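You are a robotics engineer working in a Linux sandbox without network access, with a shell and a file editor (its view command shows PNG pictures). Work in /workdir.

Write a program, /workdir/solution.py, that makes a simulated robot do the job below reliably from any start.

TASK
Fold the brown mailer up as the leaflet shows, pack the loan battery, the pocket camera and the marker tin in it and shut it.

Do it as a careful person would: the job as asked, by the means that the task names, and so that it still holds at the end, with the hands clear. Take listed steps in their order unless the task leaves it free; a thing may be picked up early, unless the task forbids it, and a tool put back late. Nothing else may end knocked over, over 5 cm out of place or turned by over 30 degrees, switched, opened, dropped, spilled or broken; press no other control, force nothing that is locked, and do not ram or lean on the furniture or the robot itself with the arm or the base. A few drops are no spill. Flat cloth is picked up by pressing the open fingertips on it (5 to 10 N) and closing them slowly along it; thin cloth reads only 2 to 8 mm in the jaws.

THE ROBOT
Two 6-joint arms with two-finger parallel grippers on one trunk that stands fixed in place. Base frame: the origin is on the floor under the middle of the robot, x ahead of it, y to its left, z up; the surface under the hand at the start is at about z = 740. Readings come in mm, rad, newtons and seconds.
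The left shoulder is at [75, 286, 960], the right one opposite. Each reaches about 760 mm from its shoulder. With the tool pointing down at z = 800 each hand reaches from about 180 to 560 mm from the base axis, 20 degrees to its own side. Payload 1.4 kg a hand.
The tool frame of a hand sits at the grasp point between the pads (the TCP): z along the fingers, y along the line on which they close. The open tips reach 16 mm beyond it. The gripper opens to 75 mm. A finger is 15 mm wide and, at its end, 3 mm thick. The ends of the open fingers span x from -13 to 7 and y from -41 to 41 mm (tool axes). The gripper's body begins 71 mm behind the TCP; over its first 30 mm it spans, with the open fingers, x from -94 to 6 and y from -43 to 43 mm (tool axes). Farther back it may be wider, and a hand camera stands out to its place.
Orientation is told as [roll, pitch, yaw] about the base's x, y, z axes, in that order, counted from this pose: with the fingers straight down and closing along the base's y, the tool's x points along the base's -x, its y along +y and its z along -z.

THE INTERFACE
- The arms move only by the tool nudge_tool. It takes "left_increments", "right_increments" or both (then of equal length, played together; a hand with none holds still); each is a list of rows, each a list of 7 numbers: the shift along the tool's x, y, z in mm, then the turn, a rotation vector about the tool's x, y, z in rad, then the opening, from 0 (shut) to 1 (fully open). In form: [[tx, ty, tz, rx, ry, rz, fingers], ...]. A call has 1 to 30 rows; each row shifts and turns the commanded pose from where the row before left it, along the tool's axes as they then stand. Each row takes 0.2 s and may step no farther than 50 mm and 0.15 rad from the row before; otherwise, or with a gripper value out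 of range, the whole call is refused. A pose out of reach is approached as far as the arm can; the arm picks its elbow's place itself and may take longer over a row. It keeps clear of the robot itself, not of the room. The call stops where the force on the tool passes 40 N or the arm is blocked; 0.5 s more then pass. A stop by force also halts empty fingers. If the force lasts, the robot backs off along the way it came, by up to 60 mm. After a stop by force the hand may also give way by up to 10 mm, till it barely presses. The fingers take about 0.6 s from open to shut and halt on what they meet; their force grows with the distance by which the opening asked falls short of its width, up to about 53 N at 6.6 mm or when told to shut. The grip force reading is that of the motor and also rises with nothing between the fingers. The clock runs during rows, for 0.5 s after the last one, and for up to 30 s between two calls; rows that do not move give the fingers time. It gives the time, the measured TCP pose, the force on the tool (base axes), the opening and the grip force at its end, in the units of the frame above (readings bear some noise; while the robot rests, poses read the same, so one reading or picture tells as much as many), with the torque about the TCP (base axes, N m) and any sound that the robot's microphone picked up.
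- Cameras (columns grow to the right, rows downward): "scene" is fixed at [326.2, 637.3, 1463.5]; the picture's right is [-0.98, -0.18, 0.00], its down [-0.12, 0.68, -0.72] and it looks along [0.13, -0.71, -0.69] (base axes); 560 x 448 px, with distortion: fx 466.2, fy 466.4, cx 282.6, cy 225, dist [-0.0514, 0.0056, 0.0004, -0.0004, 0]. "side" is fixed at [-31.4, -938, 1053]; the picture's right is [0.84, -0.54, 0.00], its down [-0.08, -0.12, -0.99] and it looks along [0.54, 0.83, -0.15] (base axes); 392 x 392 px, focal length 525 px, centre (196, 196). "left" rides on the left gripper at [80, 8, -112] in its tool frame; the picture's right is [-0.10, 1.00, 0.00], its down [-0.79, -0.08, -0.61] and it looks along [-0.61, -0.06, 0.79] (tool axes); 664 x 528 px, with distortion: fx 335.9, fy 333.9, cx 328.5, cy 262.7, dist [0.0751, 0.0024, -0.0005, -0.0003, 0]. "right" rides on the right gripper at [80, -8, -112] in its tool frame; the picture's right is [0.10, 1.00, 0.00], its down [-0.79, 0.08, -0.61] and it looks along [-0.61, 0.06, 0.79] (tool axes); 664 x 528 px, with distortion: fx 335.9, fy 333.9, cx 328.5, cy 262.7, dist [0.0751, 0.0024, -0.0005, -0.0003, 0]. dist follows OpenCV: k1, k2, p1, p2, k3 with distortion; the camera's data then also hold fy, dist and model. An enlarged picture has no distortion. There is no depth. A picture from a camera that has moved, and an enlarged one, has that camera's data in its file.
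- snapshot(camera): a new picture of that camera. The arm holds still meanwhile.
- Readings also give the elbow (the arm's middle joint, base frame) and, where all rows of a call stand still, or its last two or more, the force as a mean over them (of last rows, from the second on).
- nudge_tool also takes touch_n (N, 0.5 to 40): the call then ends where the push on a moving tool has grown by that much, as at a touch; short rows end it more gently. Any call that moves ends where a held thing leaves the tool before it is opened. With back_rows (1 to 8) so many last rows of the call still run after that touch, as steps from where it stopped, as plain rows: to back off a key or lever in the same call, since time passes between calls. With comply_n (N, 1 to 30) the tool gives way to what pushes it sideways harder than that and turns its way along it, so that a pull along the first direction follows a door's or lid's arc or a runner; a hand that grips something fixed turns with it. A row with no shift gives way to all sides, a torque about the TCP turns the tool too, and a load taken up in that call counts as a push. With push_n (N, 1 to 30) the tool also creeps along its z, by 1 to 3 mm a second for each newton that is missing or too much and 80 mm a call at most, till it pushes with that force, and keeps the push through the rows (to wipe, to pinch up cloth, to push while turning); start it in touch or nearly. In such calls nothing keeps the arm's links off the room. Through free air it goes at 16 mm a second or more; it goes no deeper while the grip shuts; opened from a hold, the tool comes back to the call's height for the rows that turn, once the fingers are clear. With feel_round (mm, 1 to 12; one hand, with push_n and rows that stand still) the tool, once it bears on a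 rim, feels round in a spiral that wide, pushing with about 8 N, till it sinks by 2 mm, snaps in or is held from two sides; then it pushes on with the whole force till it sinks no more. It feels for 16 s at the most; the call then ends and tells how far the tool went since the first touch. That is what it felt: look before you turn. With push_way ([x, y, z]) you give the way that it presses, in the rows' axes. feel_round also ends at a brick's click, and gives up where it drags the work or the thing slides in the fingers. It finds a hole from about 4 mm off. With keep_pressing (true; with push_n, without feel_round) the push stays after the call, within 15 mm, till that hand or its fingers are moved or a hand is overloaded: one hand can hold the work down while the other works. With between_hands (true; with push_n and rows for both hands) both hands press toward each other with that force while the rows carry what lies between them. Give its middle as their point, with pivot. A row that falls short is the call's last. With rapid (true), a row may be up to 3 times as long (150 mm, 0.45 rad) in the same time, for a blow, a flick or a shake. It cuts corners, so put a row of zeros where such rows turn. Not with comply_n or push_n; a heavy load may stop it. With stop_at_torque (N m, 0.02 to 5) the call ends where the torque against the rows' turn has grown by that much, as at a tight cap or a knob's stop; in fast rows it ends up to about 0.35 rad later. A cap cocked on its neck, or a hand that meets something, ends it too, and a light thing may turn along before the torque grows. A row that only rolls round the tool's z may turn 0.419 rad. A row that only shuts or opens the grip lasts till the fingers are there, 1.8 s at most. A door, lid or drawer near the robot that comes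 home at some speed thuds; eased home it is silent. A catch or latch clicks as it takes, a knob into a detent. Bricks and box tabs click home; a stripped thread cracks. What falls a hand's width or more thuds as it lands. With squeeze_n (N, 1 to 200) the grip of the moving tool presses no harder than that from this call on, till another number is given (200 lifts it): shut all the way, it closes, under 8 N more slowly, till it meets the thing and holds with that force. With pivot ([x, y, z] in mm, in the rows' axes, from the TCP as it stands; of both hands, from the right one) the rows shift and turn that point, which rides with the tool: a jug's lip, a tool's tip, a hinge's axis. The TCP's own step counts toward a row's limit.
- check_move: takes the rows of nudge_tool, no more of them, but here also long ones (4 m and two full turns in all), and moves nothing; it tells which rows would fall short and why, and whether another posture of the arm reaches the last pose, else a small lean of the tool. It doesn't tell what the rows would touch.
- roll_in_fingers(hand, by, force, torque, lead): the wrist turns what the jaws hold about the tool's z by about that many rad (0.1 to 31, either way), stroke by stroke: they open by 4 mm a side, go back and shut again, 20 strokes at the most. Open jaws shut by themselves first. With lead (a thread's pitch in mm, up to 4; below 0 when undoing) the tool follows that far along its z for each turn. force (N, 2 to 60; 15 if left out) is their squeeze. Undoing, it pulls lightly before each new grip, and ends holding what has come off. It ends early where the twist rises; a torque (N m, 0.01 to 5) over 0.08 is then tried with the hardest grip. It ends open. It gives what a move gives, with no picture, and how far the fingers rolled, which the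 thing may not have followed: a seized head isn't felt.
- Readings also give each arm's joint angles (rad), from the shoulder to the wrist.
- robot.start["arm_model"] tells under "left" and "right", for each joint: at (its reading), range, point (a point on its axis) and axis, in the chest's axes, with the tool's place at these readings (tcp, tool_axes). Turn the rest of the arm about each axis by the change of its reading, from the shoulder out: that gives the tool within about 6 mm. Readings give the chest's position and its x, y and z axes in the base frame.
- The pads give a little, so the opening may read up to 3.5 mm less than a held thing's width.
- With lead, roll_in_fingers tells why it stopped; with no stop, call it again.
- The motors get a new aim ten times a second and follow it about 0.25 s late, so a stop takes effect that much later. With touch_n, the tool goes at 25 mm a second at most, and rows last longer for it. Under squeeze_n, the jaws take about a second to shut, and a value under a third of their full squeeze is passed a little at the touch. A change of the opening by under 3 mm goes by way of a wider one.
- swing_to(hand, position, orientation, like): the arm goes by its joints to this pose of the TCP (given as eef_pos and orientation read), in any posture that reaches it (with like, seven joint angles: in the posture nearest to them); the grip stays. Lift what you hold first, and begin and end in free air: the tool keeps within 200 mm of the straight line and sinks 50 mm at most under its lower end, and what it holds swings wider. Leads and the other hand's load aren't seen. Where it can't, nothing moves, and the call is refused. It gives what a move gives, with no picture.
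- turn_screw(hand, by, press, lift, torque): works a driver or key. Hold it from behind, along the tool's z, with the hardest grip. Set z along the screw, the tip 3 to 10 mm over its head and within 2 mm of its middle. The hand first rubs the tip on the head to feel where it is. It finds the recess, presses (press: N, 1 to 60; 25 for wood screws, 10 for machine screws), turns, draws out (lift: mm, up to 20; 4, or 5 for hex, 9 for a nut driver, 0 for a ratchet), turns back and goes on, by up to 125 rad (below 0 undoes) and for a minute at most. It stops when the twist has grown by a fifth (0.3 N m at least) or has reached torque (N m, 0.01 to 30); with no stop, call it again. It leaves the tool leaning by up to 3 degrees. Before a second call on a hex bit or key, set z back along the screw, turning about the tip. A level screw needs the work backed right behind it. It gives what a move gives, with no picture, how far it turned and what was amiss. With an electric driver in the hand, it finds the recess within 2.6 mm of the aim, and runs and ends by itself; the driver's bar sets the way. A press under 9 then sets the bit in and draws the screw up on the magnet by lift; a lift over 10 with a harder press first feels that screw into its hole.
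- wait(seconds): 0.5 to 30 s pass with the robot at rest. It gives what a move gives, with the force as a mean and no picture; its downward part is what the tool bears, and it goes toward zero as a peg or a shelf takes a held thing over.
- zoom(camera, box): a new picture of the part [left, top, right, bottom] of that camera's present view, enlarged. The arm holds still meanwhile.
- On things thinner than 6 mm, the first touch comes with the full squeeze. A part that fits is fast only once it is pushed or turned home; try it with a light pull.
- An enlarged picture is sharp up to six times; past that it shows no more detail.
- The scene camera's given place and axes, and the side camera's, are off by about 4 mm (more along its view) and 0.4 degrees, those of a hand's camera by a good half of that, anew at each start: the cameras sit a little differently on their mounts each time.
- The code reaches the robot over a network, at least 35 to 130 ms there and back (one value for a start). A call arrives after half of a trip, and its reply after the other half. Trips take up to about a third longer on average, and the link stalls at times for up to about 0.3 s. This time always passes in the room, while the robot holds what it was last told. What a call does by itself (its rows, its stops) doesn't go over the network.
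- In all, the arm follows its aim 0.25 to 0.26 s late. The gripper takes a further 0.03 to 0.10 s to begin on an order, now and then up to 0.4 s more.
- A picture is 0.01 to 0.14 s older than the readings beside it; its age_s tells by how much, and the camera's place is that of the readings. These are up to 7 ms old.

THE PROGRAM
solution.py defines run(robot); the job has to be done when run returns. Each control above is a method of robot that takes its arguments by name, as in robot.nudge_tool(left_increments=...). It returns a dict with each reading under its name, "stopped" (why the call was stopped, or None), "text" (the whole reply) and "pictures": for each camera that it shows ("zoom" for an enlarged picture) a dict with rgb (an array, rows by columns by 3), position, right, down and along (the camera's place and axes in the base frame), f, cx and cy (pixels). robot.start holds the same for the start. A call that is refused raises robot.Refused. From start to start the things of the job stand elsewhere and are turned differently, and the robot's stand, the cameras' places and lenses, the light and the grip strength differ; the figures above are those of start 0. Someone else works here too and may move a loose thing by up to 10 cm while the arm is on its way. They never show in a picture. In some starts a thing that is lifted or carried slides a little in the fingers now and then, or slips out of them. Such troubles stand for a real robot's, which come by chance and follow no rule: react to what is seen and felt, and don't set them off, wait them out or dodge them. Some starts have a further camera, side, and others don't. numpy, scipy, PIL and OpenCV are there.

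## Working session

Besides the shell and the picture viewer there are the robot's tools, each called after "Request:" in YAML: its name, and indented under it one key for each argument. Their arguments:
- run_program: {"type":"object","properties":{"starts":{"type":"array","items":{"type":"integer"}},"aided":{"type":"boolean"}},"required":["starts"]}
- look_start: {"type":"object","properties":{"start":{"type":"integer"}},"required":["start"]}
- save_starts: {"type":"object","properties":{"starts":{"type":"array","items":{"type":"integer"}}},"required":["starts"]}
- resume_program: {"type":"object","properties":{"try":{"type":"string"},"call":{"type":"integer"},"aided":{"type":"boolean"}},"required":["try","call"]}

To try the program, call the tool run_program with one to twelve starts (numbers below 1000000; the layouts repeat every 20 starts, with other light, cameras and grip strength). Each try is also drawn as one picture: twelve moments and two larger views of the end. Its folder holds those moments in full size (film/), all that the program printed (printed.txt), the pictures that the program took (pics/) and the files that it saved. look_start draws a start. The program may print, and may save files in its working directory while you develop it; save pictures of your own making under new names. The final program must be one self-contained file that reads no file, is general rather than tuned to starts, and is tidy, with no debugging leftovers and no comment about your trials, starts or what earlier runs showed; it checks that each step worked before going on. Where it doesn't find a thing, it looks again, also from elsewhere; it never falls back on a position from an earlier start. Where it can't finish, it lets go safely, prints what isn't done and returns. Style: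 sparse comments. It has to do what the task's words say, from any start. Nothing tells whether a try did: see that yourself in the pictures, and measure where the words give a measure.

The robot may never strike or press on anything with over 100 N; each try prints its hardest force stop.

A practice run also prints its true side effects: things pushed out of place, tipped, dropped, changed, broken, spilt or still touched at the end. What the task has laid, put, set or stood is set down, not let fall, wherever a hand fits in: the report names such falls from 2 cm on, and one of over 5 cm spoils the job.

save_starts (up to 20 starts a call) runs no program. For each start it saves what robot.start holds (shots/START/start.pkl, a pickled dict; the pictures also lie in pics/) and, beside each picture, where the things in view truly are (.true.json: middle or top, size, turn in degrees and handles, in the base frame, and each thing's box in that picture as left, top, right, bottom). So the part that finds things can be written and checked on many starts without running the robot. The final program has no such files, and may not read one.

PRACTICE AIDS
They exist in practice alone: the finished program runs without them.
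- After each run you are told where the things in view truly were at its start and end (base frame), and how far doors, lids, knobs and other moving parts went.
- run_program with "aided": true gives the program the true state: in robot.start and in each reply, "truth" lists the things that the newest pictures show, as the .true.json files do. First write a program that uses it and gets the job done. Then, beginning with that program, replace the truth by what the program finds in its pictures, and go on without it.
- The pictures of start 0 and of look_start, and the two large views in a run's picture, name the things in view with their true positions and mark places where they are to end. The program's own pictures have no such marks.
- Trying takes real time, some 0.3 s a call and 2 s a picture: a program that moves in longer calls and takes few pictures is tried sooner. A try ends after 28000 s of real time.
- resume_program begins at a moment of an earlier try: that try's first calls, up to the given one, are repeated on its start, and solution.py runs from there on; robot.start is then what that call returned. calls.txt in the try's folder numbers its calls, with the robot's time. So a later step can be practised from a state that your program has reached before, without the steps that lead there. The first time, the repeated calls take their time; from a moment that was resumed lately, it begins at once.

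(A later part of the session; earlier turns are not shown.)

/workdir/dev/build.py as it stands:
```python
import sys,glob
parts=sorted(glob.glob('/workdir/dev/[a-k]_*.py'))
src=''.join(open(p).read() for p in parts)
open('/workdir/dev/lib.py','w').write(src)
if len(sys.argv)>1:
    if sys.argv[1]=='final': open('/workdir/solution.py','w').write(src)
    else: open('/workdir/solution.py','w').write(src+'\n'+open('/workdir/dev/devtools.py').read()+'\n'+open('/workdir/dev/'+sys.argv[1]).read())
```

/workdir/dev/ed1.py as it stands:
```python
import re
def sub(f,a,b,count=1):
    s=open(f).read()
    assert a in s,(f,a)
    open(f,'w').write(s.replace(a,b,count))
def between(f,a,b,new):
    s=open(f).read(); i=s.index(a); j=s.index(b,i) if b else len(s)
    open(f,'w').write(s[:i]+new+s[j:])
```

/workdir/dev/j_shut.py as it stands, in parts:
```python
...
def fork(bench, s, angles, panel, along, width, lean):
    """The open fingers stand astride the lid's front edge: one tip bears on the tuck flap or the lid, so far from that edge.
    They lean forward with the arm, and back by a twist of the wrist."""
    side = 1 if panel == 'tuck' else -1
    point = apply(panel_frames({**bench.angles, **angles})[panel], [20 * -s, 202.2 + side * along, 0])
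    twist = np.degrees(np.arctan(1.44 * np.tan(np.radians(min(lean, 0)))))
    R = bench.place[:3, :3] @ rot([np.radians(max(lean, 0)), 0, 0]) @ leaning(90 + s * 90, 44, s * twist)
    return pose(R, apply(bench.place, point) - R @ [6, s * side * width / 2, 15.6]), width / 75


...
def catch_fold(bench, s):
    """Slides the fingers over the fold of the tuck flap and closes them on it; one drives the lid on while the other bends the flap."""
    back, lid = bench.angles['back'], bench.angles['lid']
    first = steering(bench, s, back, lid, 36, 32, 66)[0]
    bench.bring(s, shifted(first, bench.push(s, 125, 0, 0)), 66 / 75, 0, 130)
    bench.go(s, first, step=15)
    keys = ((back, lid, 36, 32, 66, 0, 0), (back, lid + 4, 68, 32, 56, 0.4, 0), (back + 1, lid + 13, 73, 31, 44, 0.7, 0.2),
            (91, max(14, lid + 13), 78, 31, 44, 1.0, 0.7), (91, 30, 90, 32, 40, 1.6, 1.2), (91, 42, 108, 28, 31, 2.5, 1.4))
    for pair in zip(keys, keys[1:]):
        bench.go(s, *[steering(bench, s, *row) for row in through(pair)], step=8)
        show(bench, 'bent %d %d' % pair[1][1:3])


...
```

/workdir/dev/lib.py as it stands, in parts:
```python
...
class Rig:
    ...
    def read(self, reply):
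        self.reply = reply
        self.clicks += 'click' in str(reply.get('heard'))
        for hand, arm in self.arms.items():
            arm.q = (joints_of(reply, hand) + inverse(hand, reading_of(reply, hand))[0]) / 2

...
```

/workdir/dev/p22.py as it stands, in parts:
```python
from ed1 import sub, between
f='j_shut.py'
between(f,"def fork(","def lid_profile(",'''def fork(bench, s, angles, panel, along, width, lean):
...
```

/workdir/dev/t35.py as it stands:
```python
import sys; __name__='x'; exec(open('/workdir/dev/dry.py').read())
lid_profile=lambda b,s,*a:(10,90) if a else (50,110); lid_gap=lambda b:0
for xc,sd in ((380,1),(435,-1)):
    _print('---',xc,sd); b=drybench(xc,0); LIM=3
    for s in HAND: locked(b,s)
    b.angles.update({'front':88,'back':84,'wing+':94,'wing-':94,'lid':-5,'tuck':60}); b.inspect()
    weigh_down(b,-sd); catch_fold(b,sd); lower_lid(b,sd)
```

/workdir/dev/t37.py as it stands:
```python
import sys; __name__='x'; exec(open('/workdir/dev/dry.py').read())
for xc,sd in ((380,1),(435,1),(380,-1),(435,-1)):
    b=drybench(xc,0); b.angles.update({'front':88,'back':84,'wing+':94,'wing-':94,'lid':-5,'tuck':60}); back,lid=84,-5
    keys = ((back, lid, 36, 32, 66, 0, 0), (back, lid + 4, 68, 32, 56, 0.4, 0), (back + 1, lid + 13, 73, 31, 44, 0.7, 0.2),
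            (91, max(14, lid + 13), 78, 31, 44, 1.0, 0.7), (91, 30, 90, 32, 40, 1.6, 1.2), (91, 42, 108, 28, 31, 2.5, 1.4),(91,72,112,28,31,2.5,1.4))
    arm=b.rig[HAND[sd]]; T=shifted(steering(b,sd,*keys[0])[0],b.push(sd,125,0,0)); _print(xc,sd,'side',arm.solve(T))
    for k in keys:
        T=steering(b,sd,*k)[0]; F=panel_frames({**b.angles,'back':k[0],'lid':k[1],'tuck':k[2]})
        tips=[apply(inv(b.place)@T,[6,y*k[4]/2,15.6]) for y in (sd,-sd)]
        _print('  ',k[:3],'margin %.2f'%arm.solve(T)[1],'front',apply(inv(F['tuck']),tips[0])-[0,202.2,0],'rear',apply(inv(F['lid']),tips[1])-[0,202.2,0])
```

```bash
cd /workdir/dev; python3 - <<'EOF'
from ed1 import sub
f='j_shut.py'
sub(f,"np.radians(min(lean, 0))","np.radians(min(lean - 8, 0))")
sub(f,"np.radians(max(lean, 0))","np.radians(max(lean, 8))")
sub(f,"(back, lid + 4, 68, 32, 56, 0.4, 0), (back + 1, lid + 13, 73, 31, 44, 0.7, 0.2),","(back, lid + 4, 68, 32, 60, 0.4, 0), (back + 1, lid + 13, 73, 31, 48, 0.7, 0.2),")
sub(f,"(91, max(14, lid + 13), 78, 31, 44, 1.0, 0.7), (91, 30, 90, 32, 40, 1.6, 1.2), (91, 42, 108, 28, 31, 2.5, 1.4))","(91, max(14, lid + 13), 78, 30, 45, 1.0, 0.7), (91, 30, 90, 30, 41, 1.6, 1.2), (91, 42, 108, 28, 32, 2.5, 1.4))")
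sub(f,"36, 32, 66","36, 32, 70",5); sub(f,"66 / 75","70 / 75")
import re
s=open('t37.py').read(); j=open(f).read()
a=s.index("    keys ="); b=s.index("    arm=")
k=j[j.index("    keys = ((back, lid, 36"):j.index("    for pair in zip")]
open('t37.py','w').write(s[:a]+k+s[b:])
EOF
python3 build.py; python3 t37.py | head -14; sed -i 's/catch_fold(b,sd); lower/catch_fold(b,sd); lower/' t35.py; python3 t35.py | tail -20; sed -n 1,200p dry.py | head -70
```

```text
380 1 side (array([ 0.2,  0.6,  1.5,  0.8,  0.8, -0.3]), np.float64(0.7138252934385834))
   (84, -5, 36) margin 0.72 front [-20.  32.   0.] rear [ 23.5  -1.9 -28. ]
   (84, -1, 68) margin 0.91 front [-20.  32.  -0.] rear [ 17.3 -14.2  -8.3]
   (85, 8, 73) margin 0.93 front [-20.  31.   0.] rear [  8.5 -15.2   0.8]
   (91, 14, 78) margin 0.96 front [-20.  30.  -0.] rear [  1.9 -18.   -0.4]
   (91, 30, 90) margin 1.01 front [-20.  30.  -0.] rear [ -9.7 -23.4  -0.7]
   (91, 42, 108) margin 0.99 front [-20.  28.  -0.] rear [-20.  -26.    1.3]
435 1 side (array([ 0.1,  0.8,  1.1,  1. ,  0.8, -0.3]), np.float64(0.38047364997732075))
   (84, -5, 36) margin 0.22 front [-20.  32.   0.] rear [ 23.5  -1.9 -28. ]
   (84, -1, 68) margin 0.47 front [-20.  32.  -0.] rear [ 17.3 -14.2  -8.3]
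   (85, 8, 73) margin 0.68 front [-20.  31.   0.] rear [  8.5 -15.2   0.8]
   (91, 14, 78) margin 0.93 front [-20.  30.  -0.] rear [  1.9 -18.   -0.4]
   (91, 30, 90) margin 0.96 front [-20.  30.  -0.] rear [ -9.7 -23.4  -0.7]
   (91, 42, 108) margin 1.00 front [-20.  28.  -0.] rear [-20.  -26.    1.3]
--- 380 1
9 catch_fold 4 r:tuck=-1(finger@2)
10 catch_fold 4 r:tuck=-1(finger@0)
--- 435 -1
27 catch_fold 4 l:tuck=-1(finger@2)
28 catch_fold 4 l:tuck=-1(finger@0)
"""python3 dry.py xc yc yaw lim [draw calls]: runs the folding without the robot and lists tight clearances"""
import sys; exec(open("/workdir/dev/off.py").read())
DRY=True; LOG=[]; LIM=6; LOW=np.full((200,260),999.); QUIET=False; SKIP=('table',)
def play(self,paths,**o):
    n=max(map(len,paths.values())); b=BENCH[0]; worst={}; line=sys._getframe(1); names=[]
    while line: names.append(line.f_code.co_name); line=line.f_back
    for i in range(n):
        for h,p in paths.items(): self[h].row(*p[min(i,len(p)-1)]); self[h].q=self[h].aim
        if i%2==0 or i==n-1:
            hands={h:(self[h].target,self[h].grip) for h in HANDS}
            for h in paths:
                Q=apply(inv(b.place),cloud(h,*hands[h])[0]); Q=Q[(Q[:,2]<90)&(abs(Q[:,0])<640)&(abs(Q[:,1])<490)]
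                np.minimum.at(LOW,(np.int32(Q[:,1]/5+100),np.int32(Q[:,0]/5+130)),Q[:,2])
            for k,(d,w) in clear(hands,b.place,b.angles,getattr(b,'edge',None),LIM).items():
                if w=='tip' or (k[0] not in [h[0] for h in paths] and k!='arms'): continue
                if QUIET and not any(x in k for x in QUIET): continue
                if d<worst.get(k,(99,))[0]: worst[k]=(d,f'{w}@{i}')
    if BEHIND and len(paths)==1:
        ang,fixed=BEHIND[-1]; h=[x for x in HANDS if x not in paths][0]
        for k,(d,w) in clear({h:hands[h]},b.place@inv(panel_frames(ang)[fixed]),{**b.angles,**ang},None,LIM+4).items():
            if w!='tip' and k[2:] not in('table','reach','shelf') and not QUIET: worst['HELD '+k]=(d,w)
    BEHIND.clear()
    LOG.append((hands,b.place,dict(b.angles)))
    if worst: print(len(LOG)-1,'<'.join(x for x in names[:5] if x not in('move','go','run','<module>','<lambda>','ensure','_inspect')),n,ctext(worst))
    self.rows=getattr(self,'rows',0)+n+3; self.clicks+=1
BEHIND=[]; _behind=Bench.behind
def behind(self,s,panel,angles,spot,att,force=0.,fixed='base',face=-1):
    BEHIND.append((angles,fixed)); return _behind(self,s,panel,angles,spot,att,force,fixed,face)
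Bench.behind=behind
def wait(self,s): self.rows+=s*5
Rig.settle=lambda s,h:None; Rig.play=play; Rig.wait=wait; Rig.width=lambda s,h:max(3,75*s[h].grip)
def drybench(xc,yc,yaw=-90):
    st=pickle.load(open('/workdir/shots/7/start.pkl','rb')); Fake.start=st; rig=Rig(Fake()); b=Bench(rig,planar(xc,yc,np.radians(yaw))); b.edge=xc-(150 if xc<410 else 100)
    for h in HANDS: rig[h].aim=rig[h].q=rig[h].solve(parked(h))[0]; rig[h].command=parked(h)
    return b
if __name__=='__main__':
    b=drybench(*map(float,sys.argv[1:4])); LIM=float(sys.argv[4])
    if LIM<0: LIM=-LIM; QUIET=('reach','shelf','leaflet','arms')
    sd=int(os.environ.get('S',1)); b.inspect(); fold_back(b,sd); b.home=planar(max(405,min(b.place[0,3],417)),b.place[1,3],-np.pi/2); b.edge=b.place[0,3]-(150 if b.place[0,3]<410 else 100); b.angles['top'+MARK[-sd]]=21
    fold_front_and_ears(b,sd); b.angles.update(front=88,back=88); fold_sides(b,sd); np.save('low.npy',LOW); b.inspect(); fold_wings(b,sd); lid_gap=lambda b:0; shut_lid(b,-sd)
    print(len(LOG),'calls',b.rig.rows*.2,'s')
    if len(sys.argv)>5: sheet([draw(*LOG[i],label=str(i),size=360,span=560) for i in eval(sys.argv[5])],4)
```

```bash
cd /workdir/dev; sed -i 's/^FAULTS=.*/FAULTS=[(-6,4,1),(6,2,1),(0,-5,0),(0,0,0)]/; s/if .closed. in tag or .steered. in tag: rig.look/rig.look/' x13.py; python3 build.py x13.py; head -12 x13.py
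```

```text
FAULTS=[(-6,4,1),(6,2,1),(0,-5,0),(0,0,0)]
_catch=catch_fold; _lower=lower_lid; _show=show
def where(b,s,tag):
    rig=b.rig; spy=rig.robot
    rig.look(HAND[s])
    a=tangles(spy); w=rig.width(HAND[s])
    F=KEEP[0]@panel_frames({**b.angles,**{k:a[k] for k in('back','lid','tuck')}})['tuck']
    tips=[apply(inv(F)@rig[HAND[s]].pose,[6,y*w/2,15.6]) for y in(1,-1)]; tip=max(tips,key=lambda p:p[1])
    miss=(rig[HAND[s]].target-rig[HAND[s]].pose)[:3,3]
    print(f"  {spy.n} {tag}: B={a['back']:.0f} lid={a['lid']:.0f} tuck={a['tuck']:.0f} along={tip[1]-202.2:.0f} off={-tip[2]:.1f} miss={miss[[0,2]]} w={w:.0f}")
KEEP=[None]
def run(robot):
```

Request:
resume_program:
  try: "067_start32"
  call: 576
  aided: true

```text
start 32: the program ran to its end; ended at 1445 s after 185 calls; force stops 0; side effects: none; picture: runs/073_start32/film.png
truly, at the start (base frame, mm): brown mailer middle [433.0, -34.0, 741.0], turned -125.0 degrees; loan battery middle [438.0, 325.0, 753.0], turned -45.0 degrees; brown mailer inside top [436.0, -36.0, 742.0], turned -125.0 degrees; pocket camera middle [564.0, -205.0, 756.0], turned -114.0 degrees; marker tin middle [681.0, -236.0, 752.0], turned 157.0 degrees; brown mailer front wall middle [369.0, 10.0, 741.0], turned to -0.0 degrees (shut 90.0, open 0.0); brown mailer left front ear middle [436.0, 104.0, 741.0], turned to -0.0 degrees (shut 90.0, open 0.0); brown mailer left outer wall middle [502.0, 67.0, 741.0], turned to -0.0 degrees (shut 90.0, open 0.0); marker block middle [409.0, -495.0, 752.0], turned 82.0 degrees; brown mailer right front ear middle [305.0, -86.0, 741.0], turned to 0.0 degrees (shut 90.0, open 0.0); brown mailer left wall top middle [518.0, 90.0, 741.0], turned to -0.0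 degrees (shut 90.0, open 0.0); brown mailer left inner wall middle [534.0, 113.0, 741.0], turned to -0.0 degrees (shut 90.0, open 0.0); marker block middle [409.0, -595.0, 752.0], turned 6.0 degrees; brown mailer right outer wall middle [363.0, -134.0, 741.0], turned to 0.0 degrees (shut 90.0, open 0.0); marker block middle [464.0, -395.0, 752.0], turned 96.0 degrees; brown mailer left back ear middle [560.0, 19.0, 741.0], turned to 0.0 degrees (shut 90.0, open 0.0)
truly, at the end (base frame, mm): brown mailer middle [422.0, 10.0, 741.0], turned -86.0 degrees; loan battery middle [422.0, 62.0, 755.0], turned -178.0 degrees; marker tin middle [429.0, 7.0, 754.0], turned 169.0 degrees; brown mailer left wall top middle [415.0, 104.0, 793.0], turned to 90.5 degrees (shut 90.0, open 0.0); brown mailer right wall top middle [428.0, -83.0, 793.0], turned to 91.2 degrees (shut 90.0, open 0.0); brown mailer left outer wall middle [415.0, 106.0, 767.0], turned to 89.5 degrees (shut 90.0, open 0.0); brown mailer left lid wing middle [417.0, 96.0, 772.0], turned to 93.5 degrees (shut 90.0, open 0.0); brown mailer left front ear middle [385.0, 102.0, 766.0], turned to 89.4 degrees (shut 90.0, open 0.0); brown mailer left inner wall middle [415.0, 101.0, 768.0], turned to 88.7 degrees (shut 90.0, open 0.0); brown mailer right front ear middle [398.0, -85.0, 766.0], turned to 89.4 degrees (shut 90.0, open 0.0); brown mailer right outer wall middle [428.0, -86.0, 767.0], turned to 89.5 degrees (shut 90.0, open 0.0); brown mailer right lid wing middle [429.0, -77.0, 772.0], turned to 88.8 degrees (shut 90.0, open 0.0); brown mailer right inner wall middle [428.0, -80.0, 768.0], turned to 88.0 degrees (shut 90.0, open 0.0); brown mailer lid middle [424.0, 10.0, 791.0], turned to 93.2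 degrees (shut 90.0, open 0.0); brown mailer front wall middle [370.0, 7.0, 767.0], turned to 88.0 degrees (shut 90.0, open 0.0); brown mailer tuck flap middle [373.0, 7.0, 766.0], turned to 86.1 degrees (shut 90.0, open 0.0)
truly, parts that move: brown mailer front wall turns from 90 (shut) to 0 (open) degrees: -0 at the start, -0 to 88.4 on the way, 88 at the end; brown mailer left front ear turns from 90 (shut) to 0 (open) degrees: -0 at the start, -0 to 89.5 on the way, 89.4 at the end; brown mailer left outer wall turns from 90 (shut) to 0 (open) degrees: -0 at the start, -0 to 89.8 on the way, 89.5 at the end; brown mailer right front ear turns from 90 (shut) to 0 (open) degrees: 0 at the start, 0 to 89.4 on the way, 89.4 at the end; brown mailer left wall top turns from 90 (shut) to 0 (open) degrees: -0 at the start, -0 to 91.6 on the way, 90.5 at the end; brown mailer left inner wall turns from 90 (shut) to 0 (open) degrees: -0 at the start, -0 to 90.8 on the way, 88.7 at the end; brown mailer right outer wall turns from 90 (shut) to 0 (open) degrees: 0 at the start, 0 to 89.5 on the way, 89.5 at the end; brown mailer left back ear turns from 90 (shut) to 0 (open) degrees: 0 at the start, 0 to 89.5 on the way, 89.4 at the end
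END t 1445.2 calls 761 cpu 5
```

```bash
cd /workdir/dev; grep -E "steered|bent|FAULT|SHORT|settle|SEE|While|gaps|pressed|released" ../runs/073_start32*/notes.txt | cut -c1-200
```

```text
  591 SEE F=88 B=84 lid=-6 t+=92 w+=93 fe-=89 be-=89 o-=90 t-=90 i-=91 w-=93 | moved -1,2,1 | err -0.1,-1.8,-0.2  0.1s t=1130 
  597 SEE tuck=60 fe+=89 o+=89 i+=87 | moved 0,2,0 | err 0.3,-1.7,-0.3  0.1s t=1136 
   600 FAULT (-6, 4, 1)
  604 bent -1 68: B=84 lid=-2 tuck=68 along=38 off=1.5 miss=[-1.2 -0.3] w=60
  606 bent 7 73: B=88 lid=8 tuck=65 along=29 off=2.0 miss=[-0.   0.8] w=48
  608 bent 14 78: B=92 lid=17 tuck=70 along=30 off=1.2 miss=[-0.5  1.8] w=45
  610 bent 30 90: B=92 lid=34 tuck=79 along=29 off=1.0 miss=[1.3 3.2] w=41
  612 bent 42 108: B=92 lid=46 tuck=95 along=22 off=0.3 miss=[0.3 2.8] w=32
  614 steered 42 [4.5 0.  1.3] [0. 0. 0.] 30.5: B=91 lid=47 tuck=104 along=22 off=-0.4 miss=[4.5 1.3] w=30
While trying to tuck the flap in: the lid does not follow the fingers
  622 SEE lid=24 i-=89 | moved -0,1,0 | err 0.1,-0.5,-0.3 lid:+3 tuck:-6 0.2s t=1172 
  634 SEE lid=4 tuck=50 w+=89 | moved -1,3,1 | err 0.2,-1.2,0.2 tuck:+19 0.2s t=1200 TRACKBAD
  648 SEE lid=-1 w+=91 t-=92 | moved -1,2,1 | err -0.0,-1.5,-0.5  0.1s t=1236 
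  654 SEE tuck=59 | moved 0,2,1 | err -0.4,-0.6,-0.3  0.1s t=1242 
   657 FAULT (6, 2, 1)
  661 bent 4 68: B=84 lid=5 tuck=59 along=25 off=0.7 miss=[1.2 1.7] w=60
  663 bent 13 73: B=84 lid=16 tuck=64 along=23 off=0.9 miss=[0.4 0.7] w=48
  665 bent 14 78: B=86 lid=21 tuck=76 along=30 off=0.9 miss=[3.8 1.9] w=45
  667 bent 30 90: B=88 lid=33 tuck=93 along=30 off=1.3 miss=[3.7 2.7] w=41
  669 bent 42 108: B=90 lid=47 tuck=115 along=23 off=-0.3 miss=[2.7 3.8] w=30
  671 steered 42 [-3.2  0.   2.1] [0. 0. 0.] 31.4: B=92 lid=42 tuck=121 along=27 off=0.3 miss=[-3.2  2.1] w=31
While trying to tuck the flap in: the lid does not follow the fingers
  679 SEE lid=24 tuck=67 | moved 0,1,0 | err 0.5,-0.4,-0.2 lid:+5 tuck:-10 0.5s t=1279 TRACKBAD
  691 SEE lid=2 tuck=52 | moved -1,2,1 | err -0.3,-1.4,0.1 tuck:-3 0.2s t=1308 
  705 SEE lid=-2 | moved -2,3,1 | err -0.2,-1.6,-0.4  0.1s t=1344 
  711 SEE tuck=60 | moved 0,2,0 | err -0.3,-1.0,-0.3  0.2s t=1350 
   714 FAULT (0, -5, 0)
  718 bent 4 68: B=84 lid=10 tuck=63 along=16 off=2.0 miss=[-1.4  0.3] w=60
  720 bent 13 73: B=84 lid=19 tuck=74 along=20 off=1.5 miss=[-0.4 -0.3] w=48
  722 bent 14 78: B=86 lid=26 tuck=81 along=24 off=1.8 miss=[1.6 1.7] w=45
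  724 bent 30 90: B=88 lid=40 tuck=92 along=26 off=0.9 miss=[2.5 3. ] w=41
  726 bent 42 108: B=89 lid=54 tuck=108 along=21 off=-0.3 miss=[2.1 3.6] w=32
  728 steered 42 [2.  0.  5.1] [0. 0. 0.] 31.6: B=89 lid=52 tuck=109 along=21 off=-0.1 miss=[2.  5.1] w=32
  730 steered 48 [-1.1  0.  -1. ] [1.4 0.  3.6] 31.6: B=89 lid=54 tuck=109 along=21 off=-0.3 miss=[0.3 2.5] w=32
  733 steered 54 [-0.8  0.  -0.4] [0.6 0.  2.8] 31.6: B=89 lid=60 tuck=109 along=22 off=-0.2 miss=[-0.2  2.4] w=32
  735 steered 60 [-1.9  0.   0.1] [0.1 0.  2.6] 31.6: B=89 lid=66 tuck=108 along=22 off=-1.5 miss=[-1.8  2.6] w=32
  737 steered 66 [-0.4  0.  -1. ] [-1.2  0.   2.6] 31.6: B=89 lid=71 tuck=105 along=23 off=-1.0 miss=[-1.7  1.7] w=32
  739 steered 72 [-2.1  0.  -2.7] [-1.5  0.   1.9] 31.0: B=89 lid=75 tuck=108 along=24 off=-1.9 miss=[-3.6 -0.8] w=31
   744 pressed:  B=89 lid=93 tuck=86 w+=89 | 0,1,0 tilt 0
   747 released:   | -1,2,0 tilt 0
   752 gaps [np.float64(0.5), np.float64(-3.5)]
  757 SEE  | moved -1,2,0 | err 0.2,-1.7,0.3 lid:-4 0.3s t=1441 
   761 gaps [np.float64(0.0), np.float64(-3.5)]
```

```bash
cd /workdir/dev; python3 - <<'EOF'
from ed1 import sub
f='j_shut.py'
sub(f,"36, 32, 70","36, 34, 70",5)
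sub(f,"lid + 4, 68, 32, 60","lid + 4, 68, 35, 60")
sub(f,"lid + 13, 73, 31, 48","lid + 13, 73, 33, 48")
EOF
for d in ../runs/067_*; do echo $d $(grep -E "^(Stopped|The mailer|FAILED)" $d/notes.txt | cut -c1-80); done; cat x11.py; python3 build.py x11.py; df -h /workdir | tail -1; ls ../runs | tail -5
```

```text
../runs/067_start22 The mailer is folded, packed and shut.
../runs/067_start26 The mailer is folded, packed and shut.
../runs/067_start28 Stopped: could not start the front and back creases. Not done: raise the back wa
../runs/067_start30 Stopped: could not pack the battery. Not done: pack the battery, the camera and
../runs/067_start32 Stopped: could not fold the tuck flap. Not done: shut the lid.
../runs/067_start36 Stopped: the arm does not get there. Not done: lay the blank out; raise the back
../runs/067_start37 The mailer is folded, packed and shut.
../runs/067_start38 The mailer is folded, packed and shut.
../runs/067_start51 The mailer is folded, packed and shut.
../runs/067_start53 Stopped: could not tuck the flap in. Not done: shut the lid.
../runs/067_start55 Stopped: the camera was not found. Not done: make room at the sides; raise the f
../runs/067_start59 The mailer is folded, packed and shut.
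_run=run
def run(robot):
    guarded(lambda:_run(fresh(robot)))
/dev/vda        252G  8.3G   73G  11% /
069_start32
070_start32
071_start32
072_start32
073_start32
```

Request:
run_program:
  starts: [40,41,43,44,45,47,49,54,48,50,56,75]
  aided: true

```text
start 40: the program ran to its end; ended at 1033 s after 546 calls; force stops 0; side effects: none; picture: runs/074_start40/film.png
truly, at the start (base frame, mm): brown mailer middle [390.0, -20.0, 741.0], turned -114.0 degrees; loan battery middle [453.0, 262.0, 753.0], turned 76.0 degrees; brown mailer inside top [393.0, -22.0, 742.0], turned -114.0 degrees; pocket camera middle [675.0, -287.0, 754.0], turned 141.0 degrees; marker tin middle [509.0, -238.0, 752.0], turned -87.0 degrees; brown mailer front wall middle [319.0, 11.0, 741.0], turned to 0.0 degrees (shut 90.0, open 0.0); brown mailer left front ear middle [367.0, 116.0, 741.0], turned to -0.0 degrees (shut 90.0, open 0.0); brown mailer left outer wall middle [439.0, 92.0, 741.0], turned to -0.0 degrees (shut 90.0, open 0.0); brown mailer left wall top middle [450.0, 118.0, 741.0], turned to -0.0 degrees (shut 90.0, open 0.0); brown mailer left inner wall middle [461.0, 143.0, 741.0], turned to 0.0 degrees (shut 90.0, open 0.0); brown mailer right front ear middle [274.0, -96.0, 741.0], turned to -0.0 degrees (shut 90.0, open 0.0); brown mailer right inner wall middle [318.0, -183.0, 741.0], turned to 0.0 degrees (shut 90.0, open 0.0); brown mailer right wall top middle [329.0, -158.0, 741.0], turned to -0.0 degrees (shut 90.0, open 0.0); brown mailer left back ear middle [505.0, 55.0, 741.0], turned to 0.0 degrees (shut 90.0, open 0.0); brown mailer back wall middle [460.0, -51.0, 741.0], turned to -0.0 degrees (shut 90.0, open 0.0);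 brown mailer right outer wall middle [341.0, -132.0, 741.0], turned to -0.0 degrees (shut 90.0, open 0.0)
truly, at the end (base frame, mm): brown mailer middle [404.0, 6.0, 741.0], turned -93.0 degrees; loan battery middle [410.0, 63.0, 755.0], turned -8.0 degrees; brown mailer inside top [408.0, 6.0, 742.0], turned -93.0 degrees; pocket camera middle [407.0, -54.0, 756.0], turned -88.0 degrees; marker tin middle [410.0, 2.0, 754.0], turned -88.0 degrees; marker block middle [414.0, -395.0, 752.0], turned 96.0 degrees; new filter middle [414.0, 425.0, 747.0], turned -90.0 degrees; marker block middle [359.0, -495.0, 752.0], turned 82.0 degrees; marker block middle [494.0, -395.0, 752.0], turned -174.0 degrees; brown mailer right wall top middle [399.0, -87.0, 793.0], turned to 91.1 degrees (shut 90.0, open 0.0); brown mailer right front ear middle [368.0, -86.0, 767.0], turned to 89.4 degrees (shut 90.0, open 0.0); lens hood middle [444.0, 585.0, 864.0], turned -90.0 degrees; brown mailer right outer wall middle [399.0, -90.0, 767.0], turned to 89.5 degrees (shut 90.0, open 0.0); brown mailer left wall top middle [410.0, 100.0, 793.0], turned to 92.6 degrees (shut 90.0, open 0.0); brown mailer left front ear middle [378.0, 101.0, 767.0], turned to 89.4 degrees (shut 90.0, open 0.0); brown mailer right inner wall middle [399.0, -85.0, 768.0], turned to 88.1 degrees (shut 90.0, open 0.0)
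truly, parts that move: brown mailer front wall turns from 90 (shut) to 0 (open) degrees: 0 at the start, 0 to 148.3 on the way, 84.3 at the end; brown mailer left front ear turns from 90 (shut) to 0 (open) degrees: -0 at the start, -15.6 to 146.5 on the way, 89.4 at the end; brown mailer left outer wall turns from 90 (shut) to 0 (open) degrees: -0 at the start, -0 to 90.5 on the way, 89.5 at the end; brown mailer left wall top turns from 90 (shut) to 0 (open) degrees: -0 at the start, -0.1 to 100.8 on the way, 92.6 at the end; brown mailer left inner wall turns from 90 (shut) to 0 (open) degrees: 0 at the start, 0 to 108.5 on the way, 86.6 at the end; brown mailer right front ear turns from 90 (shut) to 0 (open) degrees: -0 at the start, -15.6 to 147.7 on the way, 89.4 at the end; brown mailer right inner wall turns from 90 (shut) to 0 (open) degrees: 0 at the start, 0 to 108 on the way, 88.1 at the end; brown mailer right wall top turns from 90 (shut) to 0 (open) degrees: -0 at the start, -0.1 to 100.6 on the way, 91.1 at the end
The mailer is folded, packed and shut.
END t 1033.4 calls 546 cpu 20

start 41: the program ran to its end; ended at 1031 s after 550 calls; force stops 0; side effects: none; picture: runs/074_start41/film.png
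truly, at the start (base frame, mm): brown mailer middle [422.0, -41.0, 741.0], turned -99.0 degrees; loan battery middle [448.0, 296.0, 753.0], turned 28.0 degrees; brown mailer inside top [426.0, -41.0, 742.0], turned -99.0 degrees; pocket camera middle [475.0, -258.0, 754.0], turned 62.0 degrees; marker tin middle [634.0, -215.0, 752.0], turned 43.0 degrees; brown mailer left front ear middle [365.0, 85.0, 741.0], turned to -0.0 degrees (shut 90.0, open 0.0); brown mailer left outer wall middle [440.0, 80.0, 741.0], turned to -0.0 degrees (shut 90.0, open 0.0); brown mailer left wall top middle [445.0, 108.0, 741.0], turned to -0.0 degrees (shut 90.0, open 0.0); brown mailer front wall middle [346.0, -29.0, 741.0], turned to 0.0 degrees (shut 90.0, open 0.0); brown mailer left inner wall middle [449.0, 135.0, 741.0], turned to 0.0 degrees (shut 90.0, open 0.0); brown mailer right front ear middle [330.0, -143.0, 741.0], turned to -0.0 degrees (shut 90.0, open 0.0); brown mailer left back ear middle [514.0, 62.0, 741.0], turned to 0.0 degrees (shut 90.0, open 0.0); brown mailer right outer wall middle [403.0, -161.0, 741.0], turned to -0.0 degrees (shut 90.0, open 0.0); brown mailer right wall top middle [399.0, -189.0, 741.0], turned to -0.0 degrees (shut 90.0, open 0.0); brown mailer right inner wall middle [395.0, -217.0, 741.0], turned to 0.0 degrees (shut 90.0, open 0.0); brown mailer back wall middle [498.0, -52.0, 741.0], turned to -0.0 degrees (shut 90.0, open 0.0)
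truly, at the end (base frame, mm): brown mailer middle [416.0, 11.0, 741.0], turned -91.0 degrees; loan battery middle [421.0, 69.0, 755.0], turned -5.0 degrees; brown mailer inside top [420.0, 11.0, 742.0], turned -91.0 degrees; pocket camera middle [422.0, -46.0, 756.0], turned 93.0 degrees; marker tin middle [422.0, 10.0, 754.0], turned 44.0 degrees; marker block middle [464.0, -395.0, 752.0], turned 96.0 degrees; new filter middle [464.0, 425.0, 747.0], turned -90.0 degrees; marker block middle [409.0, -495.0, 752.0], turned 82.0 degrees; brown mailer left wall top middle [418.0, 105.0, 793.0], turned to 92.5 degrees (shut 90.0, open 0.0); brown mailer left front ear middle [387.0, 105.0, 767.0], turned to 89.4 degrees (shut 90.0, open 0.0); brown mailer left outer wall middle [418.0, 107.0, 767.0], turned to 89.5 degrees (shut 90.0, open 0.0); brown mailer left inner wall middle [417.0, 102.0, 768.0], turned to 86.7 degrees (shut 90.0, open 0.0); brown mailer left lid wing middle [417.0, 98.0, 772.0], turned to 92.8 degrees (shut 90.0, open 0.0); brown mailer right wall top middle [414.0, -83.0, 793.0], turned to 86.0 degrees (shut 90.0, open 0.0); brown mailer right front ear middle [384.0, -82.0, 767.0], turned to 89.4 degrees (shut 90.0, open 0.0); brown mailer left back ear middle [446.0, 104.0, 765.0], turned to 89.4 degrees (shut 90.0, open 0.0)
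truly, parts that move: brown mailer left front ear turns from 90 (shut) to 0 (open) degrees: -0 at the start, -15.6 to 149.5 on the way, 89.4 at the end; brown mailer left outer wall turns from 90 (shut) to 0 (open) degrees: -0 at the start, -0.6 to 90.5 on the way, 89.5 at the end; brown mailer left wall top turns from 90 (shut) to 0 (open) degrees: -0 at the start, -0.1 to 100.7 on the way, 92.5 at the end; brown mailer front wall turns from 90 (shut) to 0 (open) degrees: 0 at the start, 0 to 148.3 on the way, 86.6 at the end; brown mailer left inner wall turns from 90 (shut) to 0 (open) degrees: 0 at the start, 0 to 108.5 on the way, 86.7 at the end; brown mailer right front ear turns from 90 (shut) to 0 (open) degrees: -0 at the start, -15.6 to 149.7 on the way, 89.4 at the end; brown mailer left back ear turns from 90 (shut) to 0 (open) degrees: 0 at the start, -17.5 to 152.4 on the way, 89.4 at the end; brown mailer right outer wall turns from 90 (shut) to 0 (open) degrees: -0 at the start, -0.2 to 90.5 on the way, 89.5 at the end
The mailer is folded, packed and shut.
END t 1030.8 calls 550 cpu 20

start 43: the program ran to its end; ended at 1102 s after 575 calls; force stops 0; side effects: none; picture: runs/074_start43/film.png
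truly, at the start (base frame, mm): brown mailer middle [335.0, -80.0, 741.0], turned -114.0 degrees; loan battery middle [407.0, 199.0, 753.0], turned -57.0 degrees; brown mailer inside top [339.0, -81.0, 742.0], turned -114.0 degrees; pocket camera middle [372.0, -340.0, 754.0], turned -53.0 degrees; marker tin middle [532.0, -304.0, 752.0], turned -113.0 degrees; brown mailer left front ear middle [313.0, 57.0, 741.0], turned to -0.0 degrees (shut 90.0, open 0.0); brown mailer front wall middle [265.0, -48.0, 741.0], turned to 0.0 degrees (shut 90.0, open 0.0); brown mailer left outer wall middle [385.0, 32.0, 741.0], turned to -0.0 degrees (shut 90.0, open 0.0); brown mailer left wall top middle [396.0, 58.0, 741.0], turned to -0.0 degrees (shut 90.0, open 0.0); brown mailer left inner wall middle [408.0, 83.0, 741.0], turned to -0.0 degrees (shut 90.0, open 0.0); brown mailer left back ear middle [451.0, -5.0, 741.0], turned to 0.0 degrees (shut 90.0, open 0.0); brown mailer back wall middle [406.0, -111.0, 741.0], turned to -0.0 degrees (shut 90.0, open 0.0); brown mailer right front ear middle [219.0, -154.0, 741.0], turned to -0.0 degrees (shut 90.0, open 0.0); brown mailer right wall top middle [274.0, -217.0, 741.0], turned to -0.0 degrees (shut 90.0, open 0.0); brown mailer right back ear middle [357.0, -216.0, 741.0], turned to 0.0 degrees (shut 90.0, open 0.0); brown mailer right inner wall middle [263.0, -242.0, 741.0], turned to -0.0 degrees (shut 90.0, open 0.0)
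truly, at the end (base frame, mm): brown mailer middle [413.0, -19.0, 741.0], turned -91.0 degrees; loan battery middle [417.0, 37.0, 755.0], turned -3.0 degrees; brown mailer inside top [417.0, -19.0, 742.0], turned -91.0 degrees; pocket camera middle [402.0, -81.0, 756.0], turned -98.0 degrees; marker tin middle [414.0, -23.0, 754.0], turned -114.0 degrees; imager lens middle [394.0, 485.0, 832.0], turned -90.0 degrees; new filter middle [364.0, 325.0, 747.0], turned -90.0 degrees; lamp ring middle [394.0, 485.0, 803.0], turned -90.0 degrees; marker block middle [364.0, -495.0, 752.0], turned 96.0 degrees; brown mailer right wall top middle [411.0, -112.0, 793.0], turned to 90.9 degrees (shut 90.0, open 0.0); marker block middle [444.0, -495.0, 752.0], turned -174.0 degrees; brown mailer right front ear middle [381.0, -112.0, 767.0], turned to 89.4 degrees (shut 90.0, open 0.0); brown mailer right outer wall middle [411.0, -115.0, 767.0], turned to 89.5 degrees (shut 90.0, open 0.0); brown mailer right inner wall middle [411.0, -110.0, 768.0], turned to 88.3 degrees (shut 90.0, open 0.0); brown mailer right lid wing middle [410.0, -105.0, 772.0], turned to 92.9 degrees (shut 90.0, open 0.0); brown mailer left wall top middle [414.0, 75.0, 793.0], turned to 90.3 degrees (shut 90.0, open 0.0)
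truly, parts that move: brown mailer left front ear turns from 90 (shut) to 0 (open) degrees: -0 at the start, -21.5 to 144.7 on the way, 89.4 at the end; brown mailer front wall turns from 90 (shut) to 0 (open) degrees: 0 at the start, 0 to 150 on the way, 86.6 at the end; brown mailer left outer wall turns from 90 (shut) to 0 (open) degrees: -0 at the start, -0.1 to 90.5 on the way, 89.5 at the end; brown mailer left wall top turns from 90 (shut) to 0 (open) degrees: -0 at the start, -0.1 to 99.6 on the way, 90.3 at the end; brown mailer left inner wall turns from 90 (shut) to 0 (open) degrees: -0 at the start, -0 to 107.1 on the way, 88.9 at the end; brown mailer left back ear turns from 90 (shut) to 0 (open) degrees: 0 at the start, -17.2 to 146.6 on the way, 89.5 at the end; brown mailer back wall turns from 90 (shut) to 0 (open) degrees: -0 at the start, -0.6 to 92.1 on the way, 91.3 at the end; brown mailer right front ear turns from 90 (shut) to 0 (open) degrees: -0 at the start, -21.5 to 143.8 on the way, 89.4 at the end
The mailer is folded, packed and shut.
END t 1101.6 calls 575 cpu 21

start 44: the program ran to its end; ended at 1108 s after 596 calls; force stops 0; side effects: none; picture: runs/074_start44/film.png
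truly, at the start (base frame, mm): brown mailer middle [379.0, 39.0, 741.0], turned 132.0 degrees; loan battery middle [504.0, 325.0, 753.0], turned -26.0 degrees; brown mailer inside top [376.0, 36.0, 742.0], turned 132.0 degrees; pocket camera middle [469.0, -196.0, 754.0], turned -169.0 degrees; marker tin middle [398.0, -228.0, 752.0], turned 127.0 degrees; marker block middle [359.0, -495.0, 752.0], turned 82.0 degrees; marker block middle [359.0, -595.0, 752.0], turned 6.0 degrees; brown mailer right outer wall middle [297.0, 130.0, 741.0], turned to -0.0 degrees (shut 90.0, open 0.0); brown mailer right wall top middle [278.0, 151.0, 741.0], turned to -0.0 degrees (shut 90.0, open 0.0); brown mailer right inner wall middle [260.0, 171.0, 741.0], turned to -0.0 degrees (shut 90.0, open 0.0); brown mailer right back ear middle [246.0, 74.0, 741.0], turned to 0.0 degrees (shut 90.0, open 0.0); brown mailer right front ear middle [358.0, 175.0, 741.0], turned to -0.0 degrees (shut 90.0, open 0.0); brown mailer back wall middle [322.0, -13.0, 741.0], turned to -0.0 degrees (shut 90.0, open 0.0); marker block middle [414.0, -395.0, 752.0], turned 96.0 degrees; brown mailer front wall middle [436.0, 90.0, 741.0], turned to 0.0 degrees (shut 90.0, open 0.0); brown mailer right lid wing middle [193.0, 15.0, 741.0], turned to 0.0 degrees (shut 90.0, open 0.0)
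truly, at the end (base frame, mm): brown mailer middle [415.0, 10.0, 741.0], turned -91.0 degrees; loan battery middle [419.0, 68.0, 755.0], turned -1.0 degrees; brown mailer inside top [419.0, 10.0, 742.0], turned -91.0 degrees; pocket camera middle [415.0, -48.0, 756.0], turned -88.0 degrees; marker tin middle [420.0, 10.0, 754.0], turned 70.0 degrees; marker block middle [414.0, -395.0, 752.0], turned 96.0 degrees; new filter middle [414.0, 425.0, 747.0], turned -90.0 degrees; marker block middle [359.0, -495.0, 752.0], turned 82.0 degrees; marker block middle [494.0, -395.0, 752.0], turned -174.0 degrees; brown mailer left wall top middle [416.0, 104.0, 793.0], turned to 92.4 degrees (shut 90.0, open 0.0); brown mailer left front ear middle [385.0, 104.0, 767.0], turned to 89.4 degrees (shut 90.0, open 0.0); lens hood middle [444.0, 585.0, 864.0], turned -90.0 degrees; cracked filter middle [444.0, 585.0, 861.0], turned -90.0 degrees; brown mailer right wall top middle [413.0, -84.0, 793.0], turned to 92.5 degrees (shut 90.0, open 0.0); brown mailer right front ear middle [382.0, -83.0, 767.0], turned to 89.4 degrees (shut 90.0, open 0.0); brown mailer left outer wall middle [417.0, 106.0, 767.0], turned to 89.5 degrees (shut 90.0, open 0.0)
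truly, parts that move: brown mailer right outer wall turns from 90 (shut) to 0 (open) degrees: -0 at the start, -0.6 to 90.5 on the way, 89.5 at the end; brown mailer right wall top turns from 90 (shut) to 0 (open) degrees: -0 at the start, -0.2 to 100.9 on the way, 92.5 at the end; brown mailer right inner wall turns from 90 (shut) to 0 (open) degrees: -0 at the start, -0.1 to 109.1 on the way, 86.7 at the end; brown mailer right back ear turns from 90 (shut) to 0 (open) degrees: 0 at the start, -13.7 to 150.4 on the way, 89.5 at the end; brown mailer right front ear turns from 90 (shut) to 0 (open) degrees: -0 at the start, -13.9 to 148.9 on the way, 89.4 at the end; brown mailer back wall turns from 90 (shut) to 0 (open) degrees: -0 at the start, -0.6 to 92.1 on the way, 91.4 at the end; brown mailer front wall turns from 90 (shut) to 0 (open) degrees: 0 at the start, 0 to 147.7 on the way, 84.2 at the end; brown mailer right lid wing turns from 90 (shut) to 0 (open) degrees: 0 at the start, -2.3 to 172 on the way, 93.1 at the end
The mailer is folded, packed and shut.
END t 1108.0 calls 596 cpu 22

start 45: the program ran to its end; ended at 1498 s after 788 calls; force stops 0; side effects: none; picture: runs/074_start45/film.png
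truly, at the start (base frame, mm): brown mailer middle [405.0, 183.0, 741.0], turned 145.0 degrees; loan battery middle [399.0, 390.0, 753.0], turned -133.0 degrees; brown mailer inside top [403.0, 180.0, 742.0], turned 145.0 degrees; pocket camera middle [551.0, -106.0, 754.0], turned -3.0 degrees; marker tin middle [467.0, -110.0, 752.0], turned 22.0 degrees; brown mailer right front ear middle [354.0, 311.0, 741.0], turned to -0.0 degrees (shut 90.0, open 0.0); brown mailer right outer wall middle [306.0, 253.0, 741.0], turned to -0.0 degrees (shut 90.0, open 0.0); brown mailer right wall top middle [282.0, 270.0, 741.0], turned to -0.0 degrees (shut 90.0, open 0.0); brown mailer right inner wall middle [260.0, 286.0, 741.0], turned to -0.0 degrees (shut 90.0, open 0.0); brown mailer front wall middle [449.0, 246.0, 741.0], turned to 0.0 degrees (shut 90.0, open 0.0); marker block middle [359.0, -395.0, 752.0], turned 82.0 degrees; marker block middle [359.0, -495.0, 752.0], turned 6.0 degrees; brown mailer right back ear middle [268.0, 188.0, 741.0], turned to 0.0 degrees (shut 90.0, open 0.0); marker block middle [414.0, -295.0, 752.0], turned 96.0 degrees; brown mailer back wall middle [361.0, 120.0, 741.0], turned to -0.0 degrees (shut 90.0, open 0.0); new filter middle [414.0, 525.0, 747.0], turned -90.0 degrees
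truly, at the end (base frame, mm): brown mailer middle [409.0, 29.0, 741.0], turned -90.0 degrees; loan battery middle [412.0, 81.0, 755.0], turned 179.0 degrees; brown mailer inside top [413.0, 29.0, 742.0], turned -90.0 degrees; pocket camera middle [421.0, -36.0, 756.0], turned -76.0 degrees; marker tin middle [413.0, 23.0, 754.0], turned -19.0 degrees; marker block middle [359.0, -395.0, 752.0], turned 82.0 degrees; marker block middle [414.0, -295.0, 752.0], turned 96.0 degrees; marker block middle [359.0, -495.0, 752.0], turned 6.0 degrees; marker block middle [494.0, -295.0, 752.0], turned -174.0 degrees; brown mailer left wall top middle [409.0, 122.0, 793.0], turned to 86.7 degrees (shut 90.0, open 0.0); brown mailer left front ear middle [377.0, 122.0, 768.0], turned to 89.4 degrees (shut 90.0, open 0.0); brown mailer left outer wall middle [409.0, 125.0, 767.0], turned to 89.5 degrees (shut 90.0, open 0.0); brown mailer left inner wall middle [409.0, 119.0, 768.0], turned to 92.4 degrees (shut 90.0, open 0.0); brown mailer left lid wing middle [408.0, 115.0, 772.0], turned to 92.4 degrees (shut 90.0, open 0.0); new filter middle [414.0, 525.0, 747.0], turned -90.0 degrees; brown mailer left back ear middle [437.0, 122.0, 765.0], turned to 89.5 degrees (shut 90.0, open 0.0)
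truly, parts that move: brown mailer right front ear turns from 90 (shut) to 0 (open) degrees: -0 at the start, -27.5 to 147.6 on the way, 89.6 at the end; brown mailer right outer wall turns from 90 (shut) to 0 (open) degrees: -0 at the start, -1.4 to 90.5 on the way, 89.5 at the end; brown mailer right wall top turns from 90 (shut) to 0 (open) degrees: -0 at the start, -0.1 to 97.5 on the way, 86.7 at the end; brown mailer right inner wall turns from 90 (shut) to 0 (open) degrees: -0 at the start, -4.3 to 107.1 on the way, 92.5 at the end; brown mailer front wall turns from 90 (shut) to 0 (open) degrees: 0 at the start, 0 to 152.6 on the way, 83.4 at the end; brown mailer right back ear turns from 90 (shut) to 0 (open) degrees: 0 at the start, -14.7 to 146.1 on the way, 89.5 at the end; brown mailer back wall turns from 90 (shut) to 0 (open) degrees: -0 at the start, -0.7 to 92.1 on the way, 91.4 at the end; brown mailer right lid wing turns from 90 (shut) to 0 (open) degrees: 0 at the start, -1.5 to 172 on the way, 88.9 at the end
The mailer is folded, packed and shut.
END t 1497.8 calls 788 cpu 33

start 47: the program ran to its end; ended at 1082 s after 548 calls; force stops 0; side effects: none; picture: runs/074_start47/film.png
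truly, at the start (base frame, mm): brown mailer middle [395.0, -2.0, 741.0], turned -111.0 degrees; loan battery middle [515.0, 233.0, 753.0], turned 94.0 degrees; brown mailer inside top [398.0, -3.0, 742.0], turned -111.0 degrees; pocket camera middle [550.0, -244.0, 754.0], turned 24.0 degrees; marker tin middle [474.0, -214.0, 752.0], turned -76.0 degrees; brown mailer front wall middle [323.0, 26.0, 741.0], turned to 0.0 degrees (shut 90.0, open 0.0); brown mailer right inner wall middle [330.0, -167.0, 741.0], turned to 0.0 degrees (shut 90.0, open 0.0); brown mailer right wall top middle [340.0, -142.0, 741.0], turned to -0.0 degrees (shut 90.0, open 0.0); brown mailer left front ear middle [366.0, 133.0, 741.0], turned to -0.0 degrees (shut 90.0, open 0.0); brown mailer right front ear middle [283.0, -82.0, 741.0], turned to -0.0 degrees (shut 90.0, open 0.0); brown mailer right outer wall middle [350.0, -115.0, 741.0], turned to -0.0 degrees (shut 90.0, open 0.0); brown mailer right back ear middle [423.0, -137.0, 741.0], turned to 0.0 degrees (shut 90.0, open 0.0); brown mailer left outer wall middle [439.0, 112.0, 741.0], turned to -0.0 degrees (shut 90.0, open 0.0); brown mailer left wall top middle [449.0, 138.0, 741.0], turned to -0.0 degrees (shut 90.0, open 0.0); brown mailer left inner wall middle [459.0, 164.0, 741.0], turned to 0.0 degrees (shut 90.0, open 0.0); brown mailer back wall middle [467.0, -30.0, 741.0], turned to -0.0 degrees (shut 90.0, open 0.0)
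truly, at the end (base frame, mm): brown mailer middle [404.0, 11.0, 741.0], turned -90.0 degrees; loan battery middle [405.0, 71.0, 755.0], turned -179.0 degrees; brown mailer inside top [408.0, 11.0, 742.0], turned -90.0 degrees; pocket camera middle [409.0, -48.0, 756.0], turned -85.0 degrees; marker tin middle [413.0, 9.0, 754.0], turned -101.0 degrees; marker block middle [414.0, -395.0, 752.0], turned 96.0 degrees; new filter middle [414.0, 425.0, 747.0], turned -90.0 degrees; marker block middle [359.0, -495.0, 752.0], turned 82.0 degrees; brown mailer left wall top middle [404.0, 105.0, 793.0], turned to 90.1 degrees (shut 90.0, open 0.0); brown mailer left front ear middle [373.0, 105.0, 768.0], turned to 89.4 degrees (shut 90.0, open 0.0); marker block middle [494.0, -395.0, 752.0], turned -174.0 degrees; brown mailer left outer wall middle [404.0, 107.0, 767.0], turned to 89.5 degrees (shut 90.0, open 0.0); brown mailer left inner wall middle [404.0, 102.0, 768.0], turned to 89.1 degrees (shut 90.0, open 0.0); brown mailer left lid wing middle [404.0, 98.0, 772.0], turned to 93.0 degrees (shut 90.0, open 0.0); brown mailer right wall top middle [404.0, -83.0, 793.0], turned to 89.4 degrees (shut 90.0, open 0.0); brown mailer right front ear middle [372.0, -82.0, 768.0], turned to 89.4 degrees (shut 90.0, open 0.0)
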